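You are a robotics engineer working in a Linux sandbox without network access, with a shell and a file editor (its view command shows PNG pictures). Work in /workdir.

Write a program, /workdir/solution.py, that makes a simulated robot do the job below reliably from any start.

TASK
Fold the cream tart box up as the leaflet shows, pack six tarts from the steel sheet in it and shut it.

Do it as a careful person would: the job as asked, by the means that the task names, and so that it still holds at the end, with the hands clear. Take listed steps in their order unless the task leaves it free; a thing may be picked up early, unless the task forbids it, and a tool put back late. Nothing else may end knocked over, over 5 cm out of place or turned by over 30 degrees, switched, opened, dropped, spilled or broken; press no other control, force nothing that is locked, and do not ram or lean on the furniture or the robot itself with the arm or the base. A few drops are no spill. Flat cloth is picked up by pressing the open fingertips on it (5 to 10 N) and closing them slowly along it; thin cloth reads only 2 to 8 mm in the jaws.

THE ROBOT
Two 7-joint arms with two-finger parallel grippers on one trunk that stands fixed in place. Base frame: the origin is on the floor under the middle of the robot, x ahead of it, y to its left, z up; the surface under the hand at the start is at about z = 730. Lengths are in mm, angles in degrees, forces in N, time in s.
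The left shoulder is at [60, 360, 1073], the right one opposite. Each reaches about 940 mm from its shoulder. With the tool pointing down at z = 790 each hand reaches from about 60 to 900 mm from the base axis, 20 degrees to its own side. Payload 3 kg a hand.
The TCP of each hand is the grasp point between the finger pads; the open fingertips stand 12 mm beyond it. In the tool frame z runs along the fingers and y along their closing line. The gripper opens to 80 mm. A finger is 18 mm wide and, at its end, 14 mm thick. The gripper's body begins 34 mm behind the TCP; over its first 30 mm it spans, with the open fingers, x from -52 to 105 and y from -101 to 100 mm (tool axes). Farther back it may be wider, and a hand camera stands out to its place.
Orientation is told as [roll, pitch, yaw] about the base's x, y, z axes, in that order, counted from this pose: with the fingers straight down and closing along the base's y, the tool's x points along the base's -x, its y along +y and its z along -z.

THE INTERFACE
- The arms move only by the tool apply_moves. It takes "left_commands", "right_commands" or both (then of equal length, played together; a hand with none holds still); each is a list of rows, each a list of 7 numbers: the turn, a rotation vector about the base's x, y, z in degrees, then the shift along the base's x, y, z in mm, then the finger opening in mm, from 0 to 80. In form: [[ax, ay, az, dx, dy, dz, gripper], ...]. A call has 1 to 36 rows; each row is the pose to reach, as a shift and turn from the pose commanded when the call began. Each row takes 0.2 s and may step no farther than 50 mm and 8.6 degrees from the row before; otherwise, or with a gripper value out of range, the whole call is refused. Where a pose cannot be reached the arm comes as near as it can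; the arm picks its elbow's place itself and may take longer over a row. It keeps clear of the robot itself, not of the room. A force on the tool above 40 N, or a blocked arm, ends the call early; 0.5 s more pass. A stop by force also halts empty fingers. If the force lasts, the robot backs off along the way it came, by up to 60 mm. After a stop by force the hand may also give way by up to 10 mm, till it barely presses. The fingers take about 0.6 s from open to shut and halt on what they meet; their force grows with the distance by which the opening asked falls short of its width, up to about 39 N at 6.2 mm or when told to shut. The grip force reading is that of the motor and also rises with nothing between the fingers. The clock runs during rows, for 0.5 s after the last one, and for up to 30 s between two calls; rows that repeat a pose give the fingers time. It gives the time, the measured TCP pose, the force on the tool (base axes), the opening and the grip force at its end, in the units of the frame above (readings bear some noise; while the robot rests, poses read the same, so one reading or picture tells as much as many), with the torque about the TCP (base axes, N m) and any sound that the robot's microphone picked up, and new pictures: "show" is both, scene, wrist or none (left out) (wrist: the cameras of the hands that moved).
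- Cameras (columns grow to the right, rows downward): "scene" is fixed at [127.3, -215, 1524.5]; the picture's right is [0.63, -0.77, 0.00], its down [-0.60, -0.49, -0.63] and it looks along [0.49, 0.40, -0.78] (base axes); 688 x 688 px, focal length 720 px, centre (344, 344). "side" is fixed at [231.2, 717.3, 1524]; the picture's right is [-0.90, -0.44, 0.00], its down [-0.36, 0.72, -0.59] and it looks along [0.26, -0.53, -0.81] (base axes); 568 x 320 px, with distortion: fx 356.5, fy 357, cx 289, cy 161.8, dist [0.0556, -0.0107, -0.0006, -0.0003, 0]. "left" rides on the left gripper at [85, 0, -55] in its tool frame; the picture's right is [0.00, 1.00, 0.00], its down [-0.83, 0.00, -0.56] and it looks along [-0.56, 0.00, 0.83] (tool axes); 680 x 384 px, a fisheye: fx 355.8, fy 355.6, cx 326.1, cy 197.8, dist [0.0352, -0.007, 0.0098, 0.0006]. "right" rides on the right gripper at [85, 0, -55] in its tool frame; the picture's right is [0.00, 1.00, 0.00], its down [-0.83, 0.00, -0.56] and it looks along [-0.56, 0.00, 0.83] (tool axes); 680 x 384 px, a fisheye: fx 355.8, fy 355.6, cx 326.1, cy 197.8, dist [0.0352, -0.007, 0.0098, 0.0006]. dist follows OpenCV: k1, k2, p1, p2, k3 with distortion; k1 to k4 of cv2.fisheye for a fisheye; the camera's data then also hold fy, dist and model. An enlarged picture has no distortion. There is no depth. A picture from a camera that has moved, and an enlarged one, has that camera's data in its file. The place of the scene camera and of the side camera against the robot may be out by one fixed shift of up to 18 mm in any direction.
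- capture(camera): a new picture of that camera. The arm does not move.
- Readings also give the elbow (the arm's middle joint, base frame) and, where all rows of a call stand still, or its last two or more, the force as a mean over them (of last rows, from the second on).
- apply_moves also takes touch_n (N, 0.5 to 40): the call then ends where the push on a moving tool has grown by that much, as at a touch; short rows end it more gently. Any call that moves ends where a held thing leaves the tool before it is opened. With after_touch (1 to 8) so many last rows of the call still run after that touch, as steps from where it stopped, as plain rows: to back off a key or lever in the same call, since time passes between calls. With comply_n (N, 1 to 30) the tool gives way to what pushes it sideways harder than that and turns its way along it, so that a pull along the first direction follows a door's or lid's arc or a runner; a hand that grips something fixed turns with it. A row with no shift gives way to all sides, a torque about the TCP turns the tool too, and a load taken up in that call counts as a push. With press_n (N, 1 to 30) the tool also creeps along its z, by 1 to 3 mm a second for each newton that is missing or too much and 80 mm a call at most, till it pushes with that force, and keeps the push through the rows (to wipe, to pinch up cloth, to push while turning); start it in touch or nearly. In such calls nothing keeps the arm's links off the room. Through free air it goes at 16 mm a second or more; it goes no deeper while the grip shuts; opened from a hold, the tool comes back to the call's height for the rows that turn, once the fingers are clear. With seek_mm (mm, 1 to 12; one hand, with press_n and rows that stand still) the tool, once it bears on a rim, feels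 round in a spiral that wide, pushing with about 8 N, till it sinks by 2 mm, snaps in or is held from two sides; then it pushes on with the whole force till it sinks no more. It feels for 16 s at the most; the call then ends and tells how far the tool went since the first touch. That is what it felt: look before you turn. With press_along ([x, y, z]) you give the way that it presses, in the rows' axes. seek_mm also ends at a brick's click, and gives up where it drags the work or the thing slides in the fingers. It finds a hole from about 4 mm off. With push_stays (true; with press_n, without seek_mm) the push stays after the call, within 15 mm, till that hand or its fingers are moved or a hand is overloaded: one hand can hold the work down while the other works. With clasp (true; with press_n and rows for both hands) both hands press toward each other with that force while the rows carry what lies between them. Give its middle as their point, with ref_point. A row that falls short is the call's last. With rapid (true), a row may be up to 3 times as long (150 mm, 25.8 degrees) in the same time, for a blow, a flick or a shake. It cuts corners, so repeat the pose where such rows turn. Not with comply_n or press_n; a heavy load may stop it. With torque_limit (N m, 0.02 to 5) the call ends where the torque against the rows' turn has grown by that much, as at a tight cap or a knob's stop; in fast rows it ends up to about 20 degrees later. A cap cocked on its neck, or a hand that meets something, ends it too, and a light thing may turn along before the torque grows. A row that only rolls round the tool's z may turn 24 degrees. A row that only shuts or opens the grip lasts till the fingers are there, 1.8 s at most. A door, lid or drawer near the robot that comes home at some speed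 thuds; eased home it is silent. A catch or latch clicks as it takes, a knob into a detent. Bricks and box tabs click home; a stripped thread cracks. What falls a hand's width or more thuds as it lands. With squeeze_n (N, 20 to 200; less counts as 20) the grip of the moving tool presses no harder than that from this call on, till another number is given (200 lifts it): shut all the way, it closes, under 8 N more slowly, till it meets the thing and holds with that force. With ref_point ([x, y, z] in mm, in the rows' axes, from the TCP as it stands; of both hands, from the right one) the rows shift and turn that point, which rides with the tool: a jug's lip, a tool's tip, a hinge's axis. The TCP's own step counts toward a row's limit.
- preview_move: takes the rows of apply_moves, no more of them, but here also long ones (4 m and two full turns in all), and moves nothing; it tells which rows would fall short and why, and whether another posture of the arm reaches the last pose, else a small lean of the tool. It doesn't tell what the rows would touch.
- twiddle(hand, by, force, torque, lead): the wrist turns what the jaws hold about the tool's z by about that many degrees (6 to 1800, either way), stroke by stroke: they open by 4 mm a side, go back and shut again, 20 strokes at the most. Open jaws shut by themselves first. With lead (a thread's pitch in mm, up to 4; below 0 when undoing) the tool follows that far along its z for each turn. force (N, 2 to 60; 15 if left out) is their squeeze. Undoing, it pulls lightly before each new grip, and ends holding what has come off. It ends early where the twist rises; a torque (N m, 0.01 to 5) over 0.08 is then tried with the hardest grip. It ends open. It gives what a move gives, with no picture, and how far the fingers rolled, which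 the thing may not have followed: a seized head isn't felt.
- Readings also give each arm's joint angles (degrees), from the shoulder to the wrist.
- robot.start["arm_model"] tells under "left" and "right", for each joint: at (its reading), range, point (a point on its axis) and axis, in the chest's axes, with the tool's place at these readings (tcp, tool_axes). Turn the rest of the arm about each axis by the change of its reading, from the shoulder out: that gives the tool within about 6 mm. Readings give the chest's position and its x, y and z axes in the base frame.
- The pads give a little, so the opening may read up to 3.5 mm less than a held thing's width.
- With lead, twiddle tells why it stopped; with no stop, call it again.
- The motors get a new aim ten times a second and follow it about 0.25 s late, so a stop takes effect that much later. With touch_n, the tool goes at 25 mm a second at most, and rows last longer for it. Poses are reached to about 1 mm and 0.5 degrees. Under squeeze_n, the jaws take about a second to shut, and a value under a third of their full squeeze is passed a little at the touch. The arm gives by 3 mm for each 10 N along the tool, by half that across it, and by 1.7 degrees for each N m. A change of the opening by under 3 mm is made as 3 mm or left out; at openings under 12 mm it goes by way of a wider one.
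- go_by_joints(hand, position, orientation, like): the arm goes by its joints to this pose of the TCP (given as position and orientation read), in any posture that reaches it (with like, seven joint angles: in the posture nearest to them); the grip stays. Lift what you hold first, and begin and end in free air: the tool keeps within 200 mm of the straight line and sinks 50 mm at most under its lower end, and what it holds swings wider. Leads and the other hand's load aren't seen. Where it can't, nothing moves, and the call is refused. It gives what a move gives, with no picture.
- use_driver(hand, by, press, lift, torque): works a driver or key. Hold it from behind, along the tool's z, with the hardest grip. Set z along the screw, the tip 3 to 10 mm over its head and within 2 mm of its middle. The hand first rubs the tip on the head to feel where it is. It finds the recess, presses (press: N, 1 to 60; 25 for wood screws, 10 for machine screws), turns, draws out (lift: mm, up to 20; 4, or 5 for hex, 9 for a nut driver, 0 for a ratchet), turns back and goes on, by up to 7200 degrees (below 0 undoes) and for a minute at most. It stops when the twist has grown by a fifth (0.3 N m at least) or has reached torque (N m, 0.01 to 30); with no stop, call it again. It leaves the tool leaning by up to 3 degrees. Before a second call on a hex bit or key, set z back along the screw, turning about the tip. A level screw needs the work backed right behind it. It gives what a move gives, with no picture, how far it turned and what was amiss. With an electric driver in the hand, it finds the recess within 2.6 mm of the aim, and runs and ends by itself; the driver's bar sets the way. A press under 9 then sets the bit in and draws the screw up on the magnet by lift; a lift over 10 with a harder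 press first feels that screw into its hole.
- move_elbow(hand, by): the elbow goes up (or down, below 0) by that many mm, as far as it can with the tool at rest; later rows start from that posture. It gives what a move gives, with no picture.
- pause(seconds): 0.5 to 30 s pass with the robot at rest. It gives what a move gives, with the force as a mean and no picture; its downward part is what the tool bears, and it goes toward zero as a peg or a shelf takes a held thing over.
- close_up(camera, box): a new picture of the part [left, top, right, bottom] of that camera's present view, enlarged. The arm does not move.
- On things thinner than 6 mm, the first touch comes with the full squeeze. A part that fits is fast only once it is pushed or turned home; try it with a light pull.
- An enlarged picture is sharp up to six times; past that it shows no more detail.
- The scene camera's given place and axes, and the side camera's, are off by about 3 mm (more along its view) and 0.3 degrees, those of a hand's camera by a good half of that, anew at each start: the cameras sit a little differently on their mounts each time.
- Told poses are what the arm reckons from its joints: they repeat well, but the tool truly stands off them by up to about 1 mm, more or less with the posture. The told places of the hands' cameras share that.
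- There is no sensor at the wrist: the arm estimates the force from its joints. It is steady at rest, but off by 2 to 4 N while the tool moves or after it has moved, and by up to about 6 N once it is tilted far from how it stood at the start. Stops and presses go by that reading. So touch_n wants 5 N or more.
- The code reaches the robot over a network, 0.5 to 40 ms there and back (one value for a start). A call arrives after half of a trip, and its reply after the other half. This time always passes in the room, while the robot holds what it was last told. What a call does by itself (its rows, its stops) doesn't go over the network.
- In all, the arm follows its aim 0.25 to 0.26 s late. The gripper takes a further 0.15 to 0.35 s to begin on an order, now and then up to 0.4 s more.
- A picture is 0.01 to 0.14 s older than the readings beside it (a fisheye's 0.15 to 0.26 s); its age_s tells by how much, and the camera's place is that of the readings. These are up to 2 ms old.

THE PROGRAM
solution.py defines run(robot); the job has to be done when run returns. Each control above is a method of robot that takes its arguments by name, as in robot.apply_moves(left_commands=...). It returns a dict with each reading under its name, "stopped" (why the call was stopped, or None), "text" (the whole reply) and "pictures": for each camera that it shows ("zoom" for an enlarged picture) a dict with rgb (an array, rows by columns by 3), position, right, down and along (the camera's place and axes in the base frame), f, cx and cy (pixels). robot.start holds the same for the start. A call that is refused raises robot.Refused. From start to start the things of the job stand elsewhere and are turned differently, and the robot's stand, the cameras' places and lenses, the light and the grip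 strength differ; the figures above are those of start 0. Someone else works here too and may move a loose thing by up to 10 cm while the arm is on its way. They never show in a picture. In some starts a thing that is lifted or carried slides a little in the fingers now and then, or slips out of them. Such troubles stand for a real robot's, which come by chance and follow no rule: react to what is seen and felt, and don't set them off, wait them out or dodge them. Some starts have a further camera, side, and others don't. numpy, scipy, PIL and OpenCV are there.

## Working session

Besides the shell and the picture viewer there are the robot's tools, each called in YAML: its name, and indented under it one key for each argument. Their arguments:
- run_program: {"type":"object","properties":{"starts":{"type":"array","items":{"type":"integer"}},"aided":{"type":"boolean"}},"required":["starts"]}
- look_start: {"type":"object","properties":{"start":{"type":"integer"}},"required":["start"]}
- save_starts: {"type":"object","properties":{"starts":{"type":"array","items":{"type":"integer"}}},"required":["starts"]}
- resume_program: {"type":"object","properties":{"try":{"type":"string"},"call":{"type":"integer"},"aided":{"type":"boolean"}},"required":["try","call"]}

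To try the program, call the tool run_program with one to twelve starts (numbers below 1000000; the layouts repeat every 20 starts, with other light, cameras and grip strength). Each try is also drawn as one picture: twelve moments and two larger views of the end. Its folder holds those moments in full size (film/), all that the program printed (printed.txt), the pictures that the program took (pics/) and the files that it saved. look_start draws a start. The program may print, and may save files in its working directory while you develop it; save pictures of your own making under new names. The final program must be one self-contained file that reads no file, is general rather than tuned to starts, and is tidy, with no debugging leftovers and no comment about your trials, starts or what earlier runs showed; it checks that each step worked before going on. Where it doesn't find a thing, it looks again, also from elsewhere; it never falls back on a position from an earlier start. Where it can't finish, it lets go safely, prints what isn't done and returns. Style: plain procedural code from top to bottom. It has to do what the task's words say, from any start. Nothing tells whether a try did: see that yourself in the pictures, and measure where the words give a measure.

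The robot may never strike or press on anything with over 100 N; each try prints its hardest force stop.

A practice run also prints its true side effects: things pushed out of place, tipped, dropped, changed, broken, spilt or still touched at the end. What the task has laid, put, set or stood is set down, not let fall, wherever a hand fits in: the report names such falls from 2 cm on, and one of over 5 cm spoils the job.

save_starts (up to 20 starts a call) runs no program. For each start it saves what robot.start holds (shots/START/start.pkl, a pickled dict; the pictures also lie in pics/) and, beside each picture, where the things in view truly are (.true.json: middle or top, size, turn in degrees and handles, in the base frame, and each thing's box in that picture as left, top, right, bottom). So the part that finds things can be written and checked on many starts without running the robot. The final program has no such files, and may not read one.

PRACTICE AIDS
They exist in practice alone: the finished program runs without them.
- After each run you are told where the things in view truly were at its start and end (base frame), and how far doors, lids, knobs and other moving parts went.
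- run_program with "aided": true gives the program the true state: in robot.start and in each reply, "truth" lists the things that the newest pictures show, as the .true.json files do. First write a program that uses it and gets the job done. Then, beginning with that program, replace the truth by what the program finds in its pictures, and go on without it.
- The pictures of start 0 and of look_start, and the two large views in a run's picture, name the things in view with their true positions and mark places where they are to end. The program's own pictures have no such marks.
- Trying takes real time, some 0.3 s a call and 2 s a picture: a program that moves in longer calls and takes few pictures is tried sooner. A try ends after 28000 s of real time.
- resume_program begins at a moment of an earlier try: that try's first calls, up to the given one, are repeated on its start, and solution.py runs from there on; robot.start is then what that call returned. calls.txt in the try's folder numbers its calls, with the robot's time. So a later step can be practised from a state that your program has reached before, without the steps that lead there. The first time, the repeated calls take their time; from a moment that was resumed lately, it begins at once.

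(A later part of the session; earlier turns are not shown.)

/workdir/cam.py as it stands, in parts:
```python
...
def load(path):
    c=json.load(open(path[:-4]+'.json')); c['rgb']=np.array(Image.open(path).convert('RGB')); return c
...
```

```bash
cd /workdir; cat lib3.py lib4.py lib5.py e23.py; cat mk.sh show.sh
```

```text
def oerr(h):
    return S['F'][1].T@np.degrees(Rot.from_matrix(measured(h)[1]@S['cmd'][h][1].T).as_rotvec())
def perr(h): return S['F'][1].T@(measured(h)[0]-S['cmd'][h][0])
def rp(tag,h,Z=None,*names):
    s='%s[%d] F%s dp%s do%s g%.1f/%.1f'%(tag,S['n'],S['F'][1].T@force(h),perr(h),oerr(h),gap(h),gf(h))
    if S['r']['stopped']: s+=' STOP '+S['r']['stopped'][:90]
    snd=[l for l in S['r']['text'].split('\n') if 'sound' in l or 'click' in l or 'heard' in l]
    if snd: s+=' SND '+' '.join(snd)[:80]
    if Z is not None:
        a=angles(zoom(B(Z),250)); import re
        if S.get('only'): a=' '.join('%s=%d'%(n.replace('left ','L').replace('right ','R').replace(' ',''),S['T'][n]['now']) for n in S['only'] if n in S['T'])
        a=re.sub(r'[A-Za-z][a-zA-Z ]*=-?0(?= |$) ?','',a); a=re.sub(r'box=.*? t\d+ ?','',a)
        t=S['T']['cream tart box']; s+=' |%s t%d '%(local(t['centre'])[:2].round().astype(int),t['tilt'])+a
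    print(s.replace('  ',' '))
def ratchet(W,C,u,cam,L,g,top,name,first=19,push=8.5):
    f=arcpose(C,u,cam,g); Z=np.array(C)+np.array(u)*L/2; step=np.degrees(1.8/L)
    mv(W,[f(0,L+5,0,5)],mm=15)
    w=[f(0,L+5,0,-0.7),f(0,L-push,0,-0.7)]+[f(t,L-push) for t in np.arange(step,first+.1,step)]
    mv(W,w,mm=2.2); rp('ratchet1',W,Z)
    mv(W,[f(first-5,L-push+3),f(first-10,L-push+5),f(first-10,L+5)],mm=2.2); rp(' rel',W,Z)
    w=[f(0,L+5,0,3),f(0,L+5,0,-0.7),f(0,L-push,0,-0.7)]
    mv(W,w,mm=2.2); rp(' push',W,Z)
    for ts in np.array_split(np.arange(step,top+.1,step),4):
        mv(W,[f(t,L-push*np.interp(t,[20,45],[1,.3]),0,-np.interp(t,[20,45],[0,4])) for t in ts],mm=3); rp(' th%d'%ts[-1],W,Z)
    mv(W,[f(top*.7,L-2,0,-4),f(top*.4,L,0,-4),f(top*.4,L+10,0,-4),f(top*.4,L+10,0,60)],mm=8); rp(' free',W,Z)
def cgeom(L,a,th,h=12,pmax=25):
    t=np.radians(th); n=np.array([np.sin(t),-np.cos(t)]); piv=np.array([-a-14,1.45])
    d=L*np.array([np.cos(t),np.sin(t)])+1.45*n-piv; D=np.hypot(*d); b=np.arctan2(d[1],d[0])
    phi=np.clip(b-np.arcsin(min(1,h/D)),0,np.radians(pmax))
    if th>90+np.degrees(phi):
        phi=min(np.radians(pmax),np.arctan2(*((L-9)*np.array([np.sin(t),np.cos(t)])+1.45*n[::-1]-piv[::-1])))
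        return np.degrees(phi),(1.45-n@piv)/(n@[np.cos(phi),np.sin(phi)])-14
    return np.degrees(phi),D*np.cos(b-phi)-14
def compass(h,C,u,cam,L,a,th0,th1,N=17,pmax=25,watch=5):
    f=planar(C,u,cam); Z=np.array(C); hc=min(14,L*np.sin(np.radians(th0))-3)
    def P(phi,g,n=N,dz=0):
        return f(-a-14,TH+dz-n/2.8,phi+np.degrees(n*(g/2+14)*KR),g,-g/2-14)
    phi,g=cgeom(L,a,th0,hc,pmax); g0=min(80,g+6)
    go(**{h:P(phi,g0,0,65)}); mv(h,[P(phi,g0,0,4)],mm=12); mv(h,[P(phi,g0,0),P(phi,g0)],mm=1.6,deg=1.2); rp('compass',h,Z)
    w=[]; gl=g0
    for th in np.arange(th0,th1+.1,1.):
        p,g=cgeom(L,a,th,hc,pmax)
        if g<12.5: break
        if g<gl-3.3 or th==th1: w+=[P(p,gl),P(p,g)] if abs(p-phi)>1.5 else [P(p,g)]; gl=g; phi=p
    for ws in np.array_split(np.arange(len(w)),watch):
        mv(h,[w[i] for i in ws]+[w[ws[-1]]],mm=10,deg=4); rp(' g%.0f'%w[ws[-1]][2],h,Z)
    p,g=cgeom(L,a,max(th0,0.57*(th1-13)-8),hc,pmax); g=min(80,g+4)
    mv(h,[P(p,g)],mm=3); mv(h,[P(p,g),P(p,g,0,3)],mm=3); mv(h,[P(p,g,0,70)],mm=15); rp(' free',h,Z)
KR=np.radians(4)/1000
def edgelift(h,C,u,cam,L=45,press=9,b=22,top=30):
    f=planar(C,u,cam); Z=np.array(C); d=3; t=np.radians(b); g=(L+d)*np.cos(t)+TH*np.sin(t)
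    def P(du,dz,phi,gc):
        p=f(-d+du,TH+dz,phi,g,-g/2) if phi<=0 else f(-d-14+du,TH+dz,phi,g,-g/2-14)
        return (p[0],p[1],gc)
    go(**{h:P(10,60,-b,g)}); mv(h,[P(10,1.5,-b,g)],mm=8); mv(h,[P(-1.5,1.5,-b,g),P(-1.5,-press,-b,g)],mm=1.8)
    gc=g-3.6; mv(h,[P(-1.5,-press,-b,gc)]*3); rp('edge',h,Z)
    for ps in ((-16,-8,0),(10,20,top)):
        mv(h,[P(-1.5,-press,p,gc) for p in ps],mm=5,deg=3); rp(' phi%d'%ps[-1],h,Z)
    gc-=6.6; mv(h,[P(-1.5,-press,top,gc+3.3)]*2+[P(-1.5,-press,top,gc)]*2); rp(' close',h,Z)
    mv(h,[P(-1.5,-press,p,gc+10) for p in (top,20,10,0)],mm=5,deg=4)
    mv(h,[P(-1.5,4,0,gc+10)],mm=3); mv(h,[P(5,4,0,gc+22)]*2+[P(5,70,0,gc+22)],mm=12); rp(' free',h,Z)
def park(h):
    p=np.array([430,560,930.]) if h=='left' else np.array([480,-150,900.])
    go(**{h:(p,rot(UP,wrap(h,yawof(S['cmd'][h][1])))@R0,80)},z=880)
X=np.array([1.,0,0]); Y=np.array([0,1.,0])
OUT={'left':X,'right':-X}
OTHER={'left':'right','right':'left'}
def psi(F=None):
    R=(F or S['F'])[1]; return np.degrees(np.arctan2(R[1,0],R[0,0]))
def mkF(x,y,a): return (np.array([x,y,730.]),rot(UP,a))
def truthF():
    zoom(B([0,0,0]),420); S['F']=frame(); print('frame',S['F'][0][:2],psi().round(1))
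def slide(goal,press=4.5,G={'left':(118,100),'right':(-40,-158)},cams={'left':X,'right':-Y}):
    P=lambda z:{h:at([*G[h],z],lean(cams[h],0),0) for h in G}
    go(**P(60)); move(**{h:[p] for h,p in P(TH+4).items()},mm=15); move(**{h:[p] for h,p in P(TH-press).items()},mm=1.8)
    W={h:[] for h in G}
    for o1,y1 in goal:
        o0=S['F'][0]; y0=psi(); o1=np.array([*o1,730.])
        n=int(max(np.linalg.norm(o1-o0)/14,abs(y1-y0)/4.5))+1
        for i in range(1,n+1):
            S['F']=(o0+(o1-o0)*i/n,rot(UP,y0+(y1-y0)*i/n))
            for h,p in P(TH-press).items(): W[h].append(p)
    move(**W); rp('slide','left'); rp('slide','right')
    move(**{h:[shifted(h,[0,0,8]),shifted(h,[0,0,16]),shifted(h,[0,0,50]),shifted(h,[0,0,90])] for h in G})
    truthF()
def press_pin(h,xy,cam,press=9.5,g=80,tilt=0):
    R=rot(X,tilt)@lean(cam,0); mv(h,[at([*xy,TH+3],R,g)],mm=15); mv(h,[at([*xy,TH-press],R,g)],mm=2.1)
def truth0():
    r=S['robot'].capture(camera='scene'); note(r); S['F']=frame(); print('frame',S['F'][0][:2],psi().round(1))
def fold(W,C,u,L,pinxy,top,g=60,push=9,dbg=False,hold=20):
    P=OTHER[W]; u=np.array(u,float); C=np.array(C,float); Z=C+u*L/2; D=Z if dbg else None
    def f(pu,z,ln): return at(C+u*pu+UP*z,lean(u,ln),g,(-9,0,12))
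    def arc(th,ln=15,s=9,r=L):
        t=np.radians(th); d=max(t,np.radians(90-ln)); s=min(s,(r*np.sin(t)-18*np.sin(np.radians(ln)))/np.sin(d))
        return f(r*np.cos(t)+1.45*np.sin(t)-s*np.cos(d),1.45+r*np.sin(t)-1.45*np.cos(t)-s*np.sin(d),ln)
    move(**{P:[at([*pinxy,75],lean(-u,0),80)],W:[f(L+4,75,0)]})
    sync(P); sync(W); press_pin(P,pinxy,-u); rp('pin',P)
    mv(W,[f(L+4,4,0)],mm=15); mv(W,[f(L+4,-1.5,0)],mm=2); z0=tip(W)[2]
    r=L-push
    mv(W,[f(L+4,z0+.6,0),f(L-1,z0+.6,0),f(r,z0+.3,0)],mm=2.2); rp('push',W,D)
    mv(W,[f(r,z0+z,l) for z,l in ((1.3,2),(2.5,6),(3.8,10),(5.2,14),(7,15))]+[f(r*np.cos(t),r*np.sin(t),15) for t in np.radians(np.arange(19,48,4))]); rp(' 45',W,Z)
    mv(W,[f(L*np.cos(t)-3,L*np.sin(t)-9,15) for t in np.radians([35,28,21])]+[f(L+5,5.5,15)],mm=4)
    mv(W,[arc(t) for t in np.arange(12,61,4)]); rp(' 60',W,D)
    mv(W,[arc(t,min(15,178-t)) for t in np.linspace(67,top,12)]); S['robot'].pause(seconds=hold); rp(' top',W,Z)
    mv(W,[arc(t) for t in np.linspace(top-10,70,8)]+[f(22,45,8),f(26,75,0)])
    up(P,80); rp(' free',W,Z)
def earpose(sx,sy):
    def f(th,z=14,dr=0):
        a=np.radians(th); e=np.array([-sx*np.sin(a),sy*np.cos(a),0]); n=np.array([sx*np.cos(a),sy*np.sin(a),0])
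        h=np.array([sx*(91.5+np.interp(th,[60,120],[2,7])),sy*73.5,z]); ln=np.interp(th,[50,90],[20,0])
        if th<=90: return at(h+e*(np.interp(th,[60,90],[44,48])+dr)+n*1.45+Y*sy*14,lean(X*sx,ln),0,(-9,0,12))
        return at(h+e*np.interp(th,[90,120],[30,40])+n*1.45+Y*sy*14,lean(X*sx,0),0,(9,0,12))
    return f
def ear(W,sx,sy,top,hold=0):
    f=earpose(sx,sy); Z=[sx*90,sy*80,20]
    mv(W,[f(-25,80,-12)]); mv(W,[f(-25,14,-12)],mm=15); t0=-10
    for tp in top:
        mv(W,[f(t) for t in np.arange(t0,tp+.1,10)]+[f(tp)])
        if hold: S['robot'].pause(seconds=hold)
        rp('ear %d'%tp,W,Z); t0=(tp*.35)//10*10
        mv(W,[f(t) for t in np.arange(tp-15,t0,-15)]); rp(' back',W,Z)
    mv(W,[shifted(W,[0,0,70])],mm=20)
def ear(W,sx,sy,top=135,hold=8):
    f=earpose(sx,sy); Z=[sx*90,sy*80,20]
    mv(W,[f(-25,80,-12)]); mv(W,[f(-25,14,-12)],mm=15)
    mv(W,[f(t) for t in np.arange(-10,top,10)]+[f(top)]); S['robot'].pause(seconds=hold); rp('ear',W,Z)
    mv(W,[f(t) for t in np.arange(top-15,55,-15)]+[f(55),f(55,70)]); rp(' back',W,Z)
def ears():
    for W,sx in (('left',1),('right',-1)):
        P=OTHER[W]; xy=(-60*sx,-107*sx)
        move(**{P:[at([*xy,80],lean(OUT[P],0),0)],W:[at([120*sx,100*sx,85],lean(OUT[W],0),0)]})
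        press_pin(P,xy,OUT[P],6,0)
        ear(W,sx,sx); ear(W,sx,-sx); up(P,80); truthF()
def front(dbg=True):
    W,P='right','left'; H=np.array([0,-76.5,1.45]); Z=[0,-80,20]; D=Z if dbg else None
    def f(x,y,z,ln=0,g=0):
        R=rot(X,ln)@lean(-X,0); s=np.sign(R[1,1])
        return at([x,y,z],R,g,(0,s*(g/2+14),12))
    move(**{P:[at([55,92,80],lean(X,0),80)],W:[f(-22,-174.3,80)]})
    press_pin(P,(55,92),X,tilt=.7); rp('pin',P)
    x=-18; L=93.8; e=-170.3; r=L-6
    mv(W,[f(x,e-4,4)],mm=15); mv(W,[f(x,e-4,-1.5)],mm=2); z0=tip(W)[2]
    mv(W,[f(x,e-4,z0+.6),f(x,e+1,z0+.6),f(x,e+6,z0+.3)],mm=2.2); rp('push',W,D)
    mv(W,[f(x,-76.5-np.sqrt(r*r-z*z),z,min(10,z*1.8)) for z in (1,2.5,4,6,8,11,14,18,22,26,30,35,40,45,50)]); rp(' 35',W,Z)
    mv(W,[f(x,-76.5-np.sqrt(L*L-z*z),z-9,10) for z in (45,35,25)]+[f(x,e-8,6,10)],mm=8); rp(' rel',W,D)
    x=-68; L=96.5
    mv(W,[f(x,e-30,5.5,0,38)]+[f(x,e-30,5.5,0,38)]*3,mm=15)
    def a1(th):
        t=np.radians(th); return f(x,-76.5-L*np.cos(t)-1.45*np.sin(t)+1.5,max(5.5,1.45+L*np.sin(t)-11),np.interp(th,[10,30],[0,10]),38)
    mv(W,[a1(t) for t in np.arange(6,51,4)]); rp(' 50',W,D)
    mv(W,[a1(t) for t in np.arange(55,91,5)]); rp(' 90',W,D)
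    def a2(th,g=38):
        t=np.radians(th); return f(x,-76.5+40*np.sin(t)-1.45*np.cos(t),46.7+40*np.cos(t)+1.45*np.sin(t),10,g)
    mv(W,[a2(t) for t in np.arange(7.5,46,7.5)]); rp(' a45',W,D)
    mv(W,[a2(t) for t in np.arange(52.5,76,7.5)]); rp(' a75',W,D)
    mv(W,[f(x,-38,z,10,38) for z in (53,49,45,41)]); rp(' z41',W,D)
    mv(W,[f(x,-38,z,ln,38) for z,ln in ((37,10),(33,8),(29,6),(25,4))]); rp(' z25',W,D)
    mv(W,[f(x,-39,z,ln,38) for z,ln in ((20,2),(15,0),(10,0))]); rp(' z10',W,D)
    for g in (28,18,12,0):
        mv(W,[at([x,-73,10],lean(-X,0),g)]*3,squeeze_n=25); rp(' g%d'%g,W,D)
    mv(W,[at([x,-73,10],lean(-X,0),24)]*3); rp(' open',W,D)
    mv(W,[at([x,-73,80],lean(-X,0),24)],mm=15); up(P,80); rp(' free',W,Z)
def carry(h,p,cam,goals,lift=1.5):
    R=lean(cam,0); P=lambda z,g:at([*p,z],R,g)
    go(**{h:P(85,36)}); mv(h,[P(16,36)],mm=15); mv(h,[P(16,0)]*5,squeeze_n=25); rp('pinch',h)
    w=[P(16+lift,0)]
    for o1,y1 in goals:
        o0=S['F'][0]; y0=psi(); o1=np.array([*o1,730.]); y1=y0+(y1-y0+180)%360-180
        n=int(max(np.linalg.norm(o1-o0)/12,abs(y1-y0)/4))+1
        for i in range(1,n+1):
            S['F']=(o0+(o1-o0)*i/n,rot(UP,y0+(y1-y0)*i/n)); w.append(P(16+lift,0))
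    mv(h,w+[P(16,0)]); mv(h,[P(16,36)]*3); mv(h,[P(90,36)],mm=20); truthF()
def flap(C,u,L,g,x0=0):
    u=np.array(u,float); C=np.array(C,float)
    def f(pu,z,ln): return at(C+u*pu+UP*z,lean(u,ln),g,(-9,0,12))
    def arc(th,ln=15,s=9,r=L):
        t=np.radians(th); d=max(t,np.radians(90-ln)); s=min(s,(r*np.sin(t)-2-18*np.sin(np.radians(ln)))/np.sin(d)) if th<90 else s
        return f(r*np.cos(t)+1.45*np.sin(t)-s*np.cos(d),1.45+r*np.sin(t)-1.45*np.cos(t)-s*np.sin(d),ln)
    return f,arc
def fold(W,C,u,L,pinxy,top,g=60,push=9,dbg=False,hold=20,pin2=None,pl=0):
    P=OTHER[W]; u=np.array(u,float); C=np.array(C,float); Z=C+u*L/2; D=Z if dbg else None
    f,arc=flap(C,u,L,g)
    pp=lambda z:at([*pinxy,z],lean(-u,pl),80,(9 if pl else 0,0,12))
    move(**{P:[pp(75)],W:[f(L+5,75,0)]})
    sync(P); sync(W); mv(P,[pp(TH+3)],mm=15); mv(P,[pp(TH-10.5)],mm=2.1); rp('pin',P)
    mv(W,[f(L+5,2.5,0)],mm=15); mv(W,[f(L+5,-1.5,0)],mm=.7); z0=tip(W)[2]; print('z0',z0,force(W))
    r=L-push
    z=z0+.7; mv(W,[f(L+5,z,0)]*2+[f(L+3.5,z,0)]); b=tip(W)[2]-z; z-=b; z0-=b
    mv(W,[f(L+3,z,0),f(r,z,0)],mm=2.2); print('bias %.1f true z %.1f'%(b,tip(W)[2]-z0-b)); rp('push',W,D)
    mv(W,[f(r,z0+z,l) for z,l in ((1.5,2),(2.6,6),(3.9,10),(5.3,14),(7,15))]+[f(r*np.cos(t),r*np.sin(t),15) for t in np.radians(np.arange(19,48,4))]); rp(' 45',W,Z)
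    mv(W,[f(L*np.cos(t)-3,L*np.sin(t)-9,15) for t in np.radians([35,28,21])]+[f(L+5,7,15)],mm=4)
    mv(W,[arc(t) for t in np.arange(14,61,4)]); rp(' 60',W,D)
    if pin2:
        mv(W,[arc(t) for t in (50,40,30)]); up(P,25); mv(P,[at([*pin2,20],lean(-u,0),80)]); sync(P); press_pin(P,pin2,-u,6); mv(W,[arc(t) for t in (40,50,60)])
    mv(W,[arc(t,min(15,178-t)) for t in np.linspace(67,top,13)]); S['robot'].pause(seconds=hold); rp(' top',W,Z)
    mv(W,[arc(t) for t in np.linspace(top-10,70,8)]+[f(22,45,8),f(26,75,0)])
    up(P,80); rp(' free',W,Z)
def backwall():
    W,P='left','right'; Z=[0,120,40]; L=189.4; f,arc=flap([0,76.5,0],Y,L,60); H=np.array([0,76.5,1.45])
    hold=lambda z,g:at([-92,-15,z],lean(-Y,0),g)
    move(**{P:[hold(85,36)],W:[f(L+26,75,0)]}); sync(P); sync(W)
    mv(P,[hold(16,36)],mm=15); mv(P,[hold(16,0)]*5,squeeze_n=25); mv(P,[hold(12,0)],mm=1.5); rp('hold',P)
    mv(W,[f(L+26,2.5,0)],mm=15); mv(W,[f(L+26,-1.5,0)],mm=.7); z0=tip(W)[2]; r=L-4
    z=z0+1.2; mv(W,[f(L+26,z,0)]*2+[f(L+5,z,0)],mm=6); b=tip(W)[2]-z; z-=b; z0-=b
    mv(W,[f(L+3,z,0),f(r,z,0)],mm=2.2); rp('push',W,Z)
    for ts in ((.4,1,2,3,4,6,8,10),(13,16,19,22,25),(28,31,34,37,40)):
        mv(W,[f(r*np.cos(t),z+r*np.sin(t),min(15,np.degrees(t)*2)) for t in np.radians(ts)]); rp(' t%d'%ts[-1],W,Z)
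    mv(W,[f(r*np.cos(t),z+r*np.sin(t),15) for t in np.radians([35,30,25,20,15,10,6])]+[f(L+14,12,15)]); rp(' let',W,Z)
    for ts in (np.arange(8,41,4),np.arange(44,65,4),np.arange(66,91,4)):
        mv(W,[arc(t,15,15,L-1.4) for t in ts]); rp(' a%d'%ts[-1],W,Z)
    S['robot'].pause(seconds=8); rp(' hold',P)
    mv(W,[arc(t,15,15,L) for t in np.arange(84,35,-6)]); mv(W,[shifted(W,BR(np.eye(3))@[0,50,0]),shifted(W,BR(np.eye(3))@[0,50,120])]); rp(' free',W,Z)
    mv(P,[hold(16,0),hold(16,36),hold(16,36),hold(16,36),hold(90,36)],mm=20); go(right=(np.array([560,-150,900.]),S['cmd'][P][1],80)); truthF(); rp(' end',W,Z)
def rq(tag,h):
    for c in ('scene','side'): note(S['robot'].capture(camera=c))
    t=S['T']['cream tart box']
    snd=[l for l in S['r']['text'].split('\n') if 'sound' in l or 'click' in l or 'heard' in l or 'micro' in l]
    print(tag,'F',S['F'][1].T@force(h),'tip',tip(h),local(t['centre'])[:2].round(),'t',t['tilt'],' '.join('%s=%.0f'%(n.replace('left ','L').replace('right ','R').replace(' ',''),S['T'][n]['now']) for n in S['only']),snd,(S['r']['stopped'] or '')[:40])
def lidpose(phi,ln=15,s=20,g=60,dz=0):
    b=np.radians(np.interp(phi,[44,98,130,180],[33,70,90,90])); t=np.radians(phi); d=max(t,np.radians(90-ln))
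    y=76.5+45*np.cos(b)+143*np.cos(t)+1.45*np.sin(t)-s*np.cos(d); z=1.45+45*np.sin(b)+143*np.sin(t)-1.45*np.cos(t)-s*np.sin(d)
    return at([0,y,z+dz],lean(Y,ln),g,(-9,0,12))
def shut():
    W,P='left','right'
    hold=lambda z:at([0,-76,z],lean(-Y,30),60)
    go(**{P:hold(110)}); mv(P,[hold(55)],mm=15); mv(P,[hold(45)],mm=1.5); rq('hold',P)
    p=lidpose(30); go(**{W:p},z=900)
    mv(W,[lidpose(t) for t in np.arange(35,101,5)]); rq('100',W)
    mv(W,[lidpose(t) for t in np.arange(105,126,5)]); rq('125',W)
    mv(P,[at([0,-110,70],lean(-Y,30),60),at([0,-220,130],lean(-Y,0),60)],mm=25); rq('away',W)
    for ts in ((130,135,140,145,150),(154,158,161,163),(165,167,169),(171,173,175),(177,179,180)):
        mv(W,[lidpose(t,min(15,180-t)) for t in ts]); rq('%d'%ts[-1],W)
    mv(W,[lidpose(180,0,dz=-3)],mm=1); rq('press',W); S['robot'].pause(seconds=10)
    mv(W,[lidpose(180,0,dz=10)],mm=3); rq('up10',W)
    mv(W,[lidpose(180,0,dz=40),lidpose(180,0,dz=140)],mm=10); rq('up',W)
    S['robot'].pause(seconds=10); rq('later',W)
def tarts(targets):
    h='right'; r=S['robot'].capture(camera='scene')
    T=[t['centre'] for t in r['truth'] if t['name']=='tart']; print(T)
    spots=[(-52,30,-45),(0,30,45),(52,30,45),(-52,-26,45),(0,-26,45),(52,-26,45)]
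    for c,(x,y,a),g in zip(sorted(T,key=lambda c:-c[1]),spots,targets):
        R=BR(rot(UP,a)@lean(-Y,0)); P=lambda z,g:(np.array([c[0],c[1],730+z+12.]),R,g); Q=lambda z,g:(B([x,y,z+12]),R,g)
        go(**{h:P(60,60)},z=850); sync(h); mv(h,[P(8,60)],mm=15); mv(h,[P(8,48)]*3); s='%.1f/%.1f'%(gap(h),gf(h)); mv(h,[P(8,g)]*5); s+=' g%.1f: %.1f/%.1f'%(g,gap(h),gf(h))
        mv(h,[P(14,g)],mm=3); mv(h,[P(90,g)],mm=15); s+=' up %.1f/%.1f F%s'%(gap(h),gf(h),force(h))
        mv(h,[Q(90,g)],mm=25); mv(h,[Q(12,g)],mm=15); mv(h,[Q(7,g)],mm=2); s+=' dn %.1f/%.1f %s'%(gap(h),gf(h),(S['r']['stopped'] or '')[:50])
        mv(h,[Q(7,48)]*4); mv(h,[Q(90,48)],mm=15); print(s)
    go(right=(np.array([560,-150,900.]),rot(UP,90)@R0,80)); r=S['robot'].capture(camera='scene')
    print([local(t['centre']).round() for t in r['truth'] if t['name']=='tart'])
def onlid(beta,lever,ln=15,dz=0):
    b=np.radians(beta); y=76.5-lever*np.cos(b)+1.45*np.sin(b); z=46.45+lever*np.sin(b)+1.45*np.cos(b)
    return at([0,y,z+dz],lean(Y,ln),60,(-9,0,12))
def ontuck(beta,th,rho,dy=0):
    b,t=np.radians([beta,th]); a=143+rho*np.cos(t)+1.45*np.sin(t); d=rho*np.sin(t)-1.45*np.cos(t)
    return at([0,76.5-a*np.cos(b)-d*np.sin(b)+dy,46.45+a*np.sin(b)-d*np.cos(b)],lean(-Y,20),60,(-9,0,12))
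def shut():
    W,P='left','right'
    hold=lambda z:at([0,-78,z],lean(-Y,35),60)
    go(**{P:hold(58)},z=800); sync(P); mv(P,[hold(44)],mm=1.5); rq('hold',P)
    p=lidpose(28,s=14); go(**{W:p},z=900)
    mv(W,[lidpose(t,s=np.interp(t,[70,100],[14,20])) for t in np.arange(32,101,4)]); rq('100',W)
    mv(W,[lidpose(t) for t in np.arange(105,136,5)]); S['robot'].pause(seconds=5); rq('135',W)
    mv(P,[at([0,-90,52],lean(-Y,35),60),at([0,-125,80],lean(-Y,20),60)],mm=8); rq('away',W)
    mv(W,[onlid(b,np.interp(b,[21,45],[52,123]),np.interp(b,[21,45],[12,15])) for b in np.arange(43,20.9,-2)]); rq('21',W)
    mv(P,[ontuck(21,60,25,-12),ontuck(21,60,25)],mm=8); rq('near',P)
    mv(P,[ontuck(21,t,25) for t in np.arange(64,103,4.2)]); rq('in',P); rq('  ',W)
    bs=np.arange(20,11.9,-1)
    move(**{W:[onlid(b,52,b-6,-1.5) for b in bs],P:[ontuck(b,102,np.interp(b,[12,21],[20,25])) for b in bs]}); rq('12',P); rq('  ',W)
    mv(W,[onlid(b,52,min(5,b),-2.5) for b in (11,10,9)]); rq('9',P)
    mv(P,[ontuck(12,102,20,-20),at([0,-200,110],lean(-Y,0),60)],mm=12); rq('away',W)
    mv(W,[onlid(b,52,min(3,b),-3) for b in (8,6,4,2,0)]); rq('0',W)
    S['robot'].pause(seconds=10)
    mv(W,[onlid(0,52,0,10)],mm=2); rq('up10',W)
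    mv(W,[onlid(0,125,0,20),onlid(0,125,0,8)],mm=15);mv(W,[onlid(0,125,0,-3)],mm=2); rq('press',W); S['robot'].pause(seconds=5)
    mv(W,[onlid(0,125,0,10),onlid(0,125,0,140)],mm=10); rq('up',W)
    S['robot'].pause(seconds=20); rq('later',W)
def run(robot):
    init(robot); truth0(); S['only']=['lid flap','lid','back wall']
    shut()
#!/bin/bash
cat "$@" > solution.py; python3 -m py_compile solution.py
#!/bin/bash
cut -c1-${2:-200} $(ls -d /workdir/runs/* | tail -1)/printed.txt | head -${1:-100}
```

```bash
cd /workdir; sed -i "s/S\['T'\]\[n\]\['now'\]) for n in S\['only'\]),snd/S['T'][n]['now']) for n in S['only'] if n in S['T']),snd/" lib5.py; grep -n "snd,(S" lib5.py | cut -c1-300; ./mk.sh lib0.py lib1.py lib2.py lib3.py lib4.py lib5.py e23.py
```

```text
46:    print(tag,'F',S['F'][1].T@force(h),'tip',tip(h),local(t['centre'])[:2].round(),'t',t['tilt'],' '.join('%s=%.0f'%(n.replace('left ','L').replace('right ','R').replace(' ',''),S['T'][n]['now']) for n in S['only'] if n in S['T']),snd,(S['r']['stopped'] or '')[:40])
```

resume_program:
  try: "056_start6"
  call: 437
  aided: true

```text
start 6: the program ran to its end; ended at 806 s after 56 calls; force stops 0; side effects: tart broken; tart box flap is still touched; picture: runs/061_start6/film.png
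truly, at the start (base frame, mm): cream tart box middle [495.0, 252.0, 731.0], turned 2.0 degrees; tart middle [569.0, -103.0, 744.0], turned -48.0 degrees; cream tart box inside top [495.0, 253.0, 733.0], turned 2.0 degrees; tart middle [506.0, -19.0, 744.0], turned 27.0 degrees; tart middle [579.0, -29.0, 744.0], turned -23.0 degrees; tart middle [651.0, -39.0, 744.0], turned -73.0 degrees; tart middle [496.0, -93.0, 744.0], turned 2.0 degrees; tart middle [641.0, -113.0, 744.0], turned -98.0 degrees; steel sheet middle [574.0, -66.0, 734.0], turned 82.0 degrees; cream tart box right back ear middle [605.0, 354.0, 731.0], turned to 0.0 degrees (shut 90.0, open 0.0); cream tart box back wall middle [491.0, 351.0, 731.0], turned to -0.0 degrees (shut 90.0, open 0.0); cream tart box right lid wing middle [592.0, 451.0, 731.0], turned to 0.0 degrees (shut 90.0, open 0.0); basket middle [555.0, -325.0, 748.0], turned -90.0 degrees; cream tart box right side middle [609.0, 256.0, 731.0], turned to 0.0 degrees (shut 90.0, open 0.0); cream tart box lid middle [488.0, 445.0, 731.0], turned to 0.0 degrees (shut 90.0, open 0.0); leaflet middle [848.0, 227.0, 863.0], turned -92.0 degrees
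truly, at the end (base frame, mm): cream tart box middle [485.0, 109.0, 731.0], turned 0.0 degrees; tart middle [432.0, 139.0, 743.0], turned 27.0 degrees; cream tart box inside top [485.0, 111.0, 733.0], turned 0.0 degrees; tart middle [487.0, 139.0, 743.0], turned -23.0 degrees; tart middle [433.0, 80.0, 743.0], turned 2.0 degrees; tart middle [486.0, 82.0, 743.0], turned -47.0 degrees; tart middle [537.0, 82.0, 743.0], turned -98.0 degrees; tart middle [651.0, -40.0, 744.0], turned -72.0 degrees; cream tart box lid flap middle [485.0, 132.0, 908.0], turned to 30.5 degrees (shut 90.0, open 0.0); cream tart box wall top middle [485.0, 36.0, 777.0], turned to 80.7 degrees (shut 90.0, open 0.0); cream tart box lid middle [485.0, 179.0, 834.0], turned to 58.9 degrees (shut 90.0, open 0.0); cream tart box front wall middle [485.0, 32.0, 754.0], turned to 89.4 degrees (shut 90.0, open 0.0); cream tart box inner wall middle [485.0, 39.0, 755.0], turned to 98.3 degrees (shut 90.0, open 0.0); cream tart box left front ear middle [422.0, 35.0, 755.0], turned to 89.6 degrees (shut 90.0, open 0.0); cream tart box left lid wing middle [397.0, 162.0, 829.0], turned to 88.9 degrees (shut 90.0, open 0.0); cream tart box right lid wing middle [571.0, 162.0, 829.0], turned to 91.0 degrees (shut 90.0, open 0.0)
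truly, parts that move: cream tart box right back ear turns from 90 (shut) to 0 (open) degrees: 0 at the start, 0 to 89.6 on the way, 89.6 at the end; cream tart box back wall turns from 90 (shut) to 0 (open) degrees: -0 at the start, -0 to 87.7 on the way, 87.3 at the end; cream tart box right lid wing turns from 90 (shut) to 0 (open) degrees: 0 at the start, 0 to 91.3 on the way, 91 at the end; cream tart box right side turns from 90 (shut) to 0 (open) degrees: 0 at the start, 0 to 88.6 on the way, 88.6 at the end; cream tart box lid turns from 90 (shut) to 0 (open) degrees: 0 at the start, 0 to 90.9 on the way, 58.9 at the end; cream tart box wall top turns from 90 (shut) to 0 (open) degrees: 78 at the start, 78 to 80.7 on the way, 80.7 at the end; cream tart box front wall turns from 90 (shut) to 0 (open) degrees: 89.5 at the start, 89.4 to 89.5 on the way, 89.4 at the end; cream tart box inner wall turns from 90 (shut) to 0 (open) degrees: 100.9 at the start, 98.3 to 100.9 on the way, 98.3 at the end
frame [484. 169.] 0.0
hold F [-2.9  0.1  5.7] tip [  0.3 -78.4  46.5] [0. 0.] t 0 lidflap=65 [] 
100 F [-0.1  0.7  1.2] tip [  0.1  80.2 163.2] [0. 0.] t 0 lidflap=65 lid=11 [] 
135 F [-0.3  1.2  0.9] tip [  0.1  -0.3 132.2] [0. 0.] t 0 lidflap=65 lid=44 [] 
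away F [-0.6  0.9  0.3] tip [ -0.   -0.2 132. ] [0. 0.] t 0 lidflap=65 lid=44 [] 
21 F [-1.7  0.2  2.2] tip [-0.3 36.9 65.5] [0. 2.] t 0 lidflap=65 lid=73 backwall=87 [] 
near F [-0.4 -0.8 -0.5] tip [  0.3 -86.5  79.5] [0. 2.] t 0 lidflap=65 lid=74 backwall=87 [] 
in F [ 0.6 -0.7  0.7] tip [ -0.2 -71.8  69.8] [0. 2.] t 0 lidflap=88 lid=74 backwall=87 [] 
   F [-0.1  1.5  2.1] tip [ 0.  37.7 64.6] [0. 2.] t 0 lidflap=88 lid=74 backwall=87 [] 
12 F [-1.9 -7.  15.3] tip [  1.5 -75.3  59.9] [1. 3.] t 0 lidflap=78 lid=80 backwall=86 ['heard: click, click'] 
   F [-5.6  6.9 14.8] tip [-0.3 36.1 61.4] [1. 3.] t 0 lidflap=78 lid=80 backwall=86 ['heard: click, click'] 
9 F [-1.1 -6.1 13.8] tip [  1.6 -75.5  59.6] [1. 3.] t 0 lidflap=77 lid=80 backwall=86 [] 
away F [-1.   0.   3.3] tip [ 0.2 33.4 53.6] [1. 3.] t 0 lidflap=77 lid=86 backwall=87 [] 
0 F [-3.3  0.5 15.8] tip [ 0.4 33.2 50.5] [1. 3.] t 0 lidflap=77 lid=90 backwall=88 [] 
up10 F [-0.5 -0.2  1.1] tip [-0.6 33.9 58.1] [1. 3.] t 0 lidflap=77 lid=83 backwall=88 [] 
press F [-4.7  1.5 15.8] tip [ -0.2 -40.2  50.5] [  1. -60.] t 0 lidflap=11 lid=91 backwall=87 [] 
up F [0.5 0.8 0.2] tip [ -0.9 -39.2 188.3] [  1. -60.] t 0 lidflap=30 lid=59 backwall=87 [] 
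later F [0.5 0.8 0.2] tip [ -0.9 -39.2 188.3] [  1. -60.] t 0 lidflap=30 lid=59 backwall=87 []
```

View /workdir/runs/061_start6/film.png

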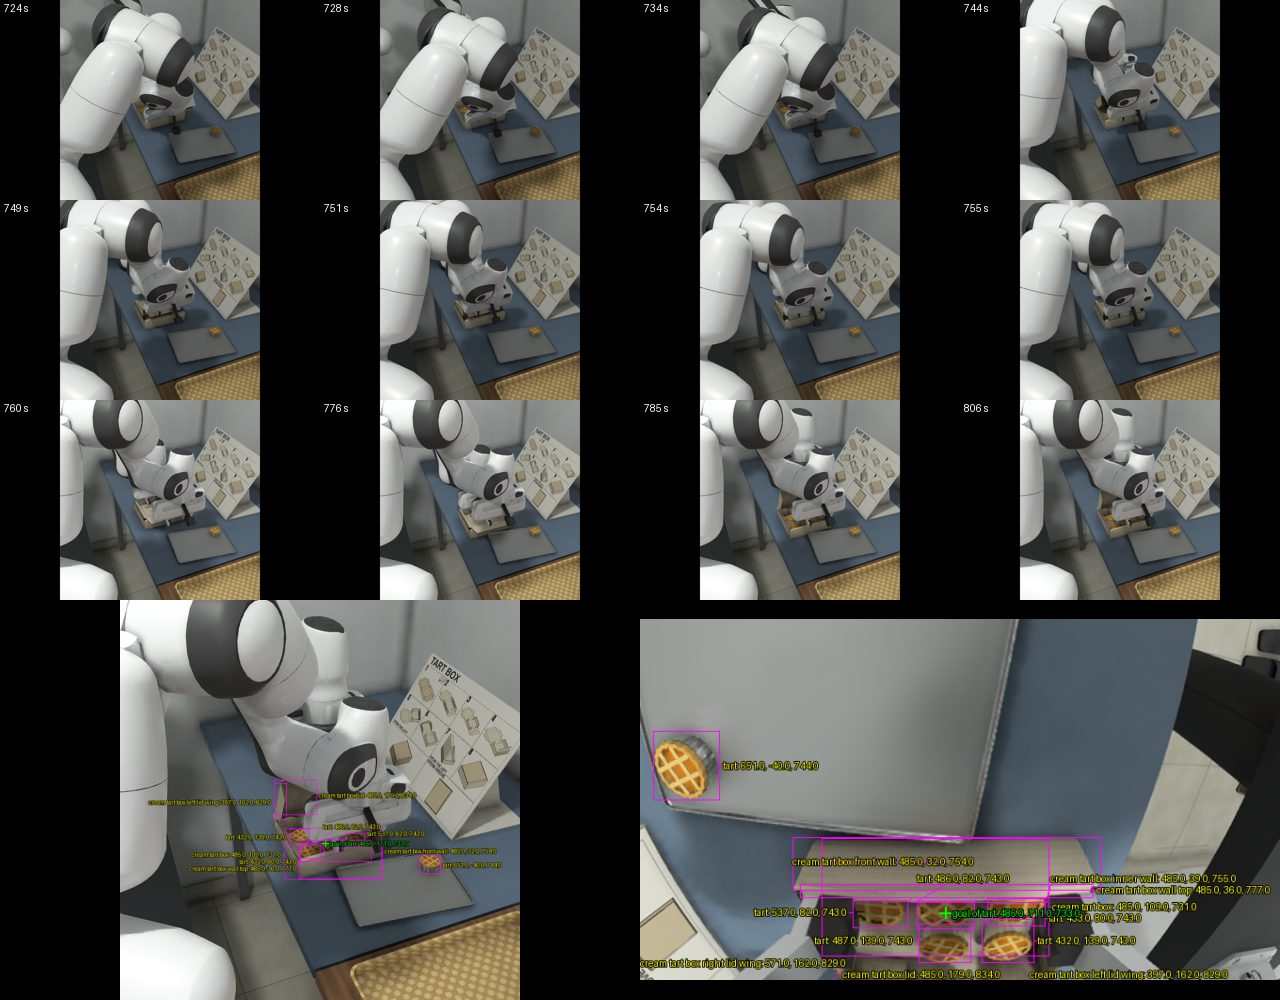

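```bash
cd /workdir; ls runs/061_start6 runs/061_start6/pics | head -80; tail -60 runs/061_start6/calls.txt | cut -c1-140
```

```text
runs/061_start6:
calls.txt
film
film.png
pics
printed.txt
solution.py

runs/061_start6/pics:
502_zoom.json
502_zoom.png
503_scene.json
503_scene.png
506_scene.json
506_scene.png
507_side.json
507_side.png
510_scene.json
510_scene.png
511_side.json
511_side.png
514_scene.json
514_scene.png
515_side.json
515_side.png
517_scene.json
517_scene.png
518_side.json
518_side.png
520_scene.json
520_scene.png
521_side.json
521_side.png
523_scene.json
523_scene.png
524_side.json
524_side.png
526_scene.json
526_scene.png
527_side.json
527_side.png
528_scene.json
528_scene.png
529_side.json
529_side.png
531_scene.json
531_scene.png
532_side.json
532_side.png
533_scene.json
533_scene.png
534_side.json
534_side.png
536_scene.json
536_scene.png
537_side.json
537_side.png
539_scene.json
539_scene.png
540_side.json
540_side.png
542_scene.json
542_scene.png
543_side.json
543_side.png
546_scene.json
546_scene.png
547_side.json
547_side.png
550_scene.json
550_scene.png
551_side.json
551_side.png
554_scene.json
554_scene.png
555_side.json
555_side.png
557_scene.json
557_scene.png
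558_side.json
434 724.3 s apply_moves
435 724.3 s close_up
436 724.4 s capture
437 724.4 s close_up
438 724.5 s capture
439 725.6 s apply_moves
440 728.1 s apply_moves
441 728.2 s capture
442 728.2 s capture
443 730.0 s apply_moves
444 734.1 s apply_moves
445 734.1 s capture
446 734.2 s capture
447 736.1 s apply_moves
448 741.6 s pause
449 741.7 s capture
450 741.7 s capture
451 743.9 s apply_moves
452 743.9 s capture
453 743.9 s capture
454 746.9 s apply_moves
455 746.9 s capture
456 747.0 s capture
457 748.7 s apply_moves
458 748.7 s capture
459 748.8 s capture
460 751.3 s apply_moves
461 751.4 s capture
462 751.4 s capture
463 751.4 s capture
464 751.5 s capture
465 753.8 s apply_moves
466 753.9 s capture
467 753.9 s capture
468 754.0 s capture
469 754.0 s capture
470 755.1 s apply_moves
471 755.2 s capture
472 755.2 s capture
473 758.3 s apply_moves
474 758.3 s capture
475 758.4 s capture
476 759.9 s apply_moves
477 760.0 s capture
478 760.0 s capture
479 770.5 s pause
480 772.5 s apply_moves
481 772.5 s capture
482 772.5 s capture
483 774.3 s apply_moves
484 776.0 s apply_moves
485 776.0 s capture
486 776.1 s capture
487 781.6 s pause
488 785.2 s apply_moves
489 785.2 s capture
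490 785.2 s capture
491 805.8 s pause
492 805.8 s capture
493 805.9 s capture
```

```bash
cd /workdir; python3 -c "
from PIL import Image
import glob
fs=sorted(glob.glob('runs/061_start6/pics/*_side.png'))
print(fs)
ims=[Image.open(f) for f in fs[5:]]
print(ims[0].size)
W=Image.new('RGB',(3*568,4*320))
for i,im in enumerate(ims[:12]): W.paste(im,((i%3)*568,(i//3)*320))
W.save('pics/m.png')
"; python3 - <<'E'
import json,glob
f=sorted(glob.glob('/workdir/shots/6/pics/*scene.true.json'))
print(json.dumps(json.load(open(f[0])))[:3500])
E
```

```text
['runs/061_start6/pics/507_side.png', 'runs/061_start6/pics/511_side.png', 'runs/061_start6/pics/515_side.png', 'runs/061_start6/pics/518_side.png', 'runs/061_start6/pics/521_side.png', 'runs/061_start6/pics/524_side.png', 'runs/061_start6/pics/527_side.png', 'runs/061_start6/pics/529_side.png', 'runs/061_start6/pics/532_side.png', 'runs/061_start6/pics/534_side.png', 'runs/061_start6/pics/537_side.png', 'runs/061_start6/pics/540_side.png', 'runs/061_start6/pics/543_side.png', 'runs/061_start6/pics/547_side.png', 'runs/061_start6/pics/551_side.png', 'runs/061_start6/pics/555_side.png', 'runs/061_start6/pics/558_side.png']
(568, 320)
{"time_s": 0.0, "things": [{"name": "cream tart box", "centre": [495.0, 252.0, 731.0], "size": [183.0, 153.0, 3.0], "yaw": 2.0, "tilt": 0, "foot_top_z": [730.0, 733.0], "box": [244, 315, 408, 408]}, {"name": "tart", "centre": [569.0, -103.0, 744.0], "size": [42.0, 42.0, 20.0], "yaw": -48.0, "tilt": 0, "foot_top_z": [734.0, 754.0], "box": [479, 489, 518, 526]}, {"name": "cream tart box inside", "top": [495.0, 253.0, 733.0], "size": [156.0, 116.0], "yaw": 2.0}, {"name": "tart", "centre": [506.0, -19.0, 744.0], "size": [42.0, 42.0, 20.0], "yaw": 27.0, "tilt": 0, "foot_top_z": [734.0, 754.0], "box": [398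, 456, 435, 492]}, {"name": "tart", "centre": [579.0, -29.0, 744.0], "size": [42.0, 42.0, 20.0], "yaw": -23.0, "tilt": 0, "foot_top_z": [734.0, 754.0], "box": [457, 446, 494, 481]}, {"name": "tart", "centre": [651.0, -39.0, 744.0], "size": [42.0, 42.0, 20.0], "yaw": -73.0, "tilt": 0, "foot_top_z": [734.0, 754.0], "box": [515, 437, 551, 471]}, {"name": "tart", "centre": [496.0, -93.0, 744.0], "size": [42.0, 42.0, 20.0], "yaw": 2.0, "tilt": 0, "foot_top_z": [734.0, 754.0], "box": [417, 500, 456, 538]}, {"name": "tart", "centre": [641.0, -113.0, 744.0], "size": [42.0, 42.0, 20.0], "yaw": -98.0, "tilt": 0, "foot_top_z": [734.0, 754.0], "box": [539, 478, 578, 515]}, {"name": "steel sheet", "centre": [574.0, -66.0, 734.0], "size": [165.0, 235.0, 8.0], "yaw": 82.0, "tilt": 0, "foot_top_z": [730.0, 738.0], "box": [370, 430, 609, 564]}, {"name": "cream tart box right back ear", "centre": [605.0, 354.0, 731.0], "handles": [[600.0, 373.0, 731.0]], "moves": "turns", "axis": [1.0, 0.04, 0.0], "pivot": [607.0, 329.0, 731.0], "now": 0.0, "shut_open": [90.0, 0.0], "box": [350, 294, 389, 316]}, {"name": "cream tart box back wall", "centre": [491.0, 351.0, 731.0], "moves": "turns", "axis": [1.0, 0.04, 0.0], "pivot": [492.0, 328.0, 731.0], "now": -0.0, "shut_open": [90.0, 0.0], "box": [235, 300, 361, 344]}, {"name": "cream tart box right lid wing", "centre": [592.0, 451.0, 731.0], "handles": [[603.0, 462.0, 731.0]], "moves": "turns", "axis": [0.04, -1.0, 0.0], "pivot": [575.0, 448.0, 731.0], "now": 0.0, "shut_open": [90.0, 0.0], "box": [313, 258, 356, 299]}, {"name": "basket", "centre": [555.0, -325.0, 748.0], "size": [190.0, 345.0, 36.0], "yaw": -90.0, "tilt": 0, "foot_top_z": [730.0, 766.0], "box": [396, 535, 688, 688]}, {"name": "cream tart box right side", "centre": [609.0, 256.0, 731.0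], "moves": "turns", "axis": [0.04, -1.0, 0.0], "pivot": [586.0, 255.0, 731.0], "now": 0.0, "shut_open": [90.0, 0.0], "box": [363, 310, 437, 372]}, {"name": "cream tart box lid", "centre": [488.0, 445.0, 731.0], "moves": "turns", "axis": [1.0, 0.04, 0.0], "pivot": [490.0, 373.0, 731.0], "now": 0.0, "shut_open": [90.0, 0.0], "box": [208, 257, 347, 327]}, {"name": "leaflet", "centre": [848.0, 227.0, 863.0], "size": [420.0, 193.0, 265.0], "yaw": -92.0, "tilt": 0, "foot_top_z": [730.0, 995.0], "box": [437, 157, 688, 415]}]}
```

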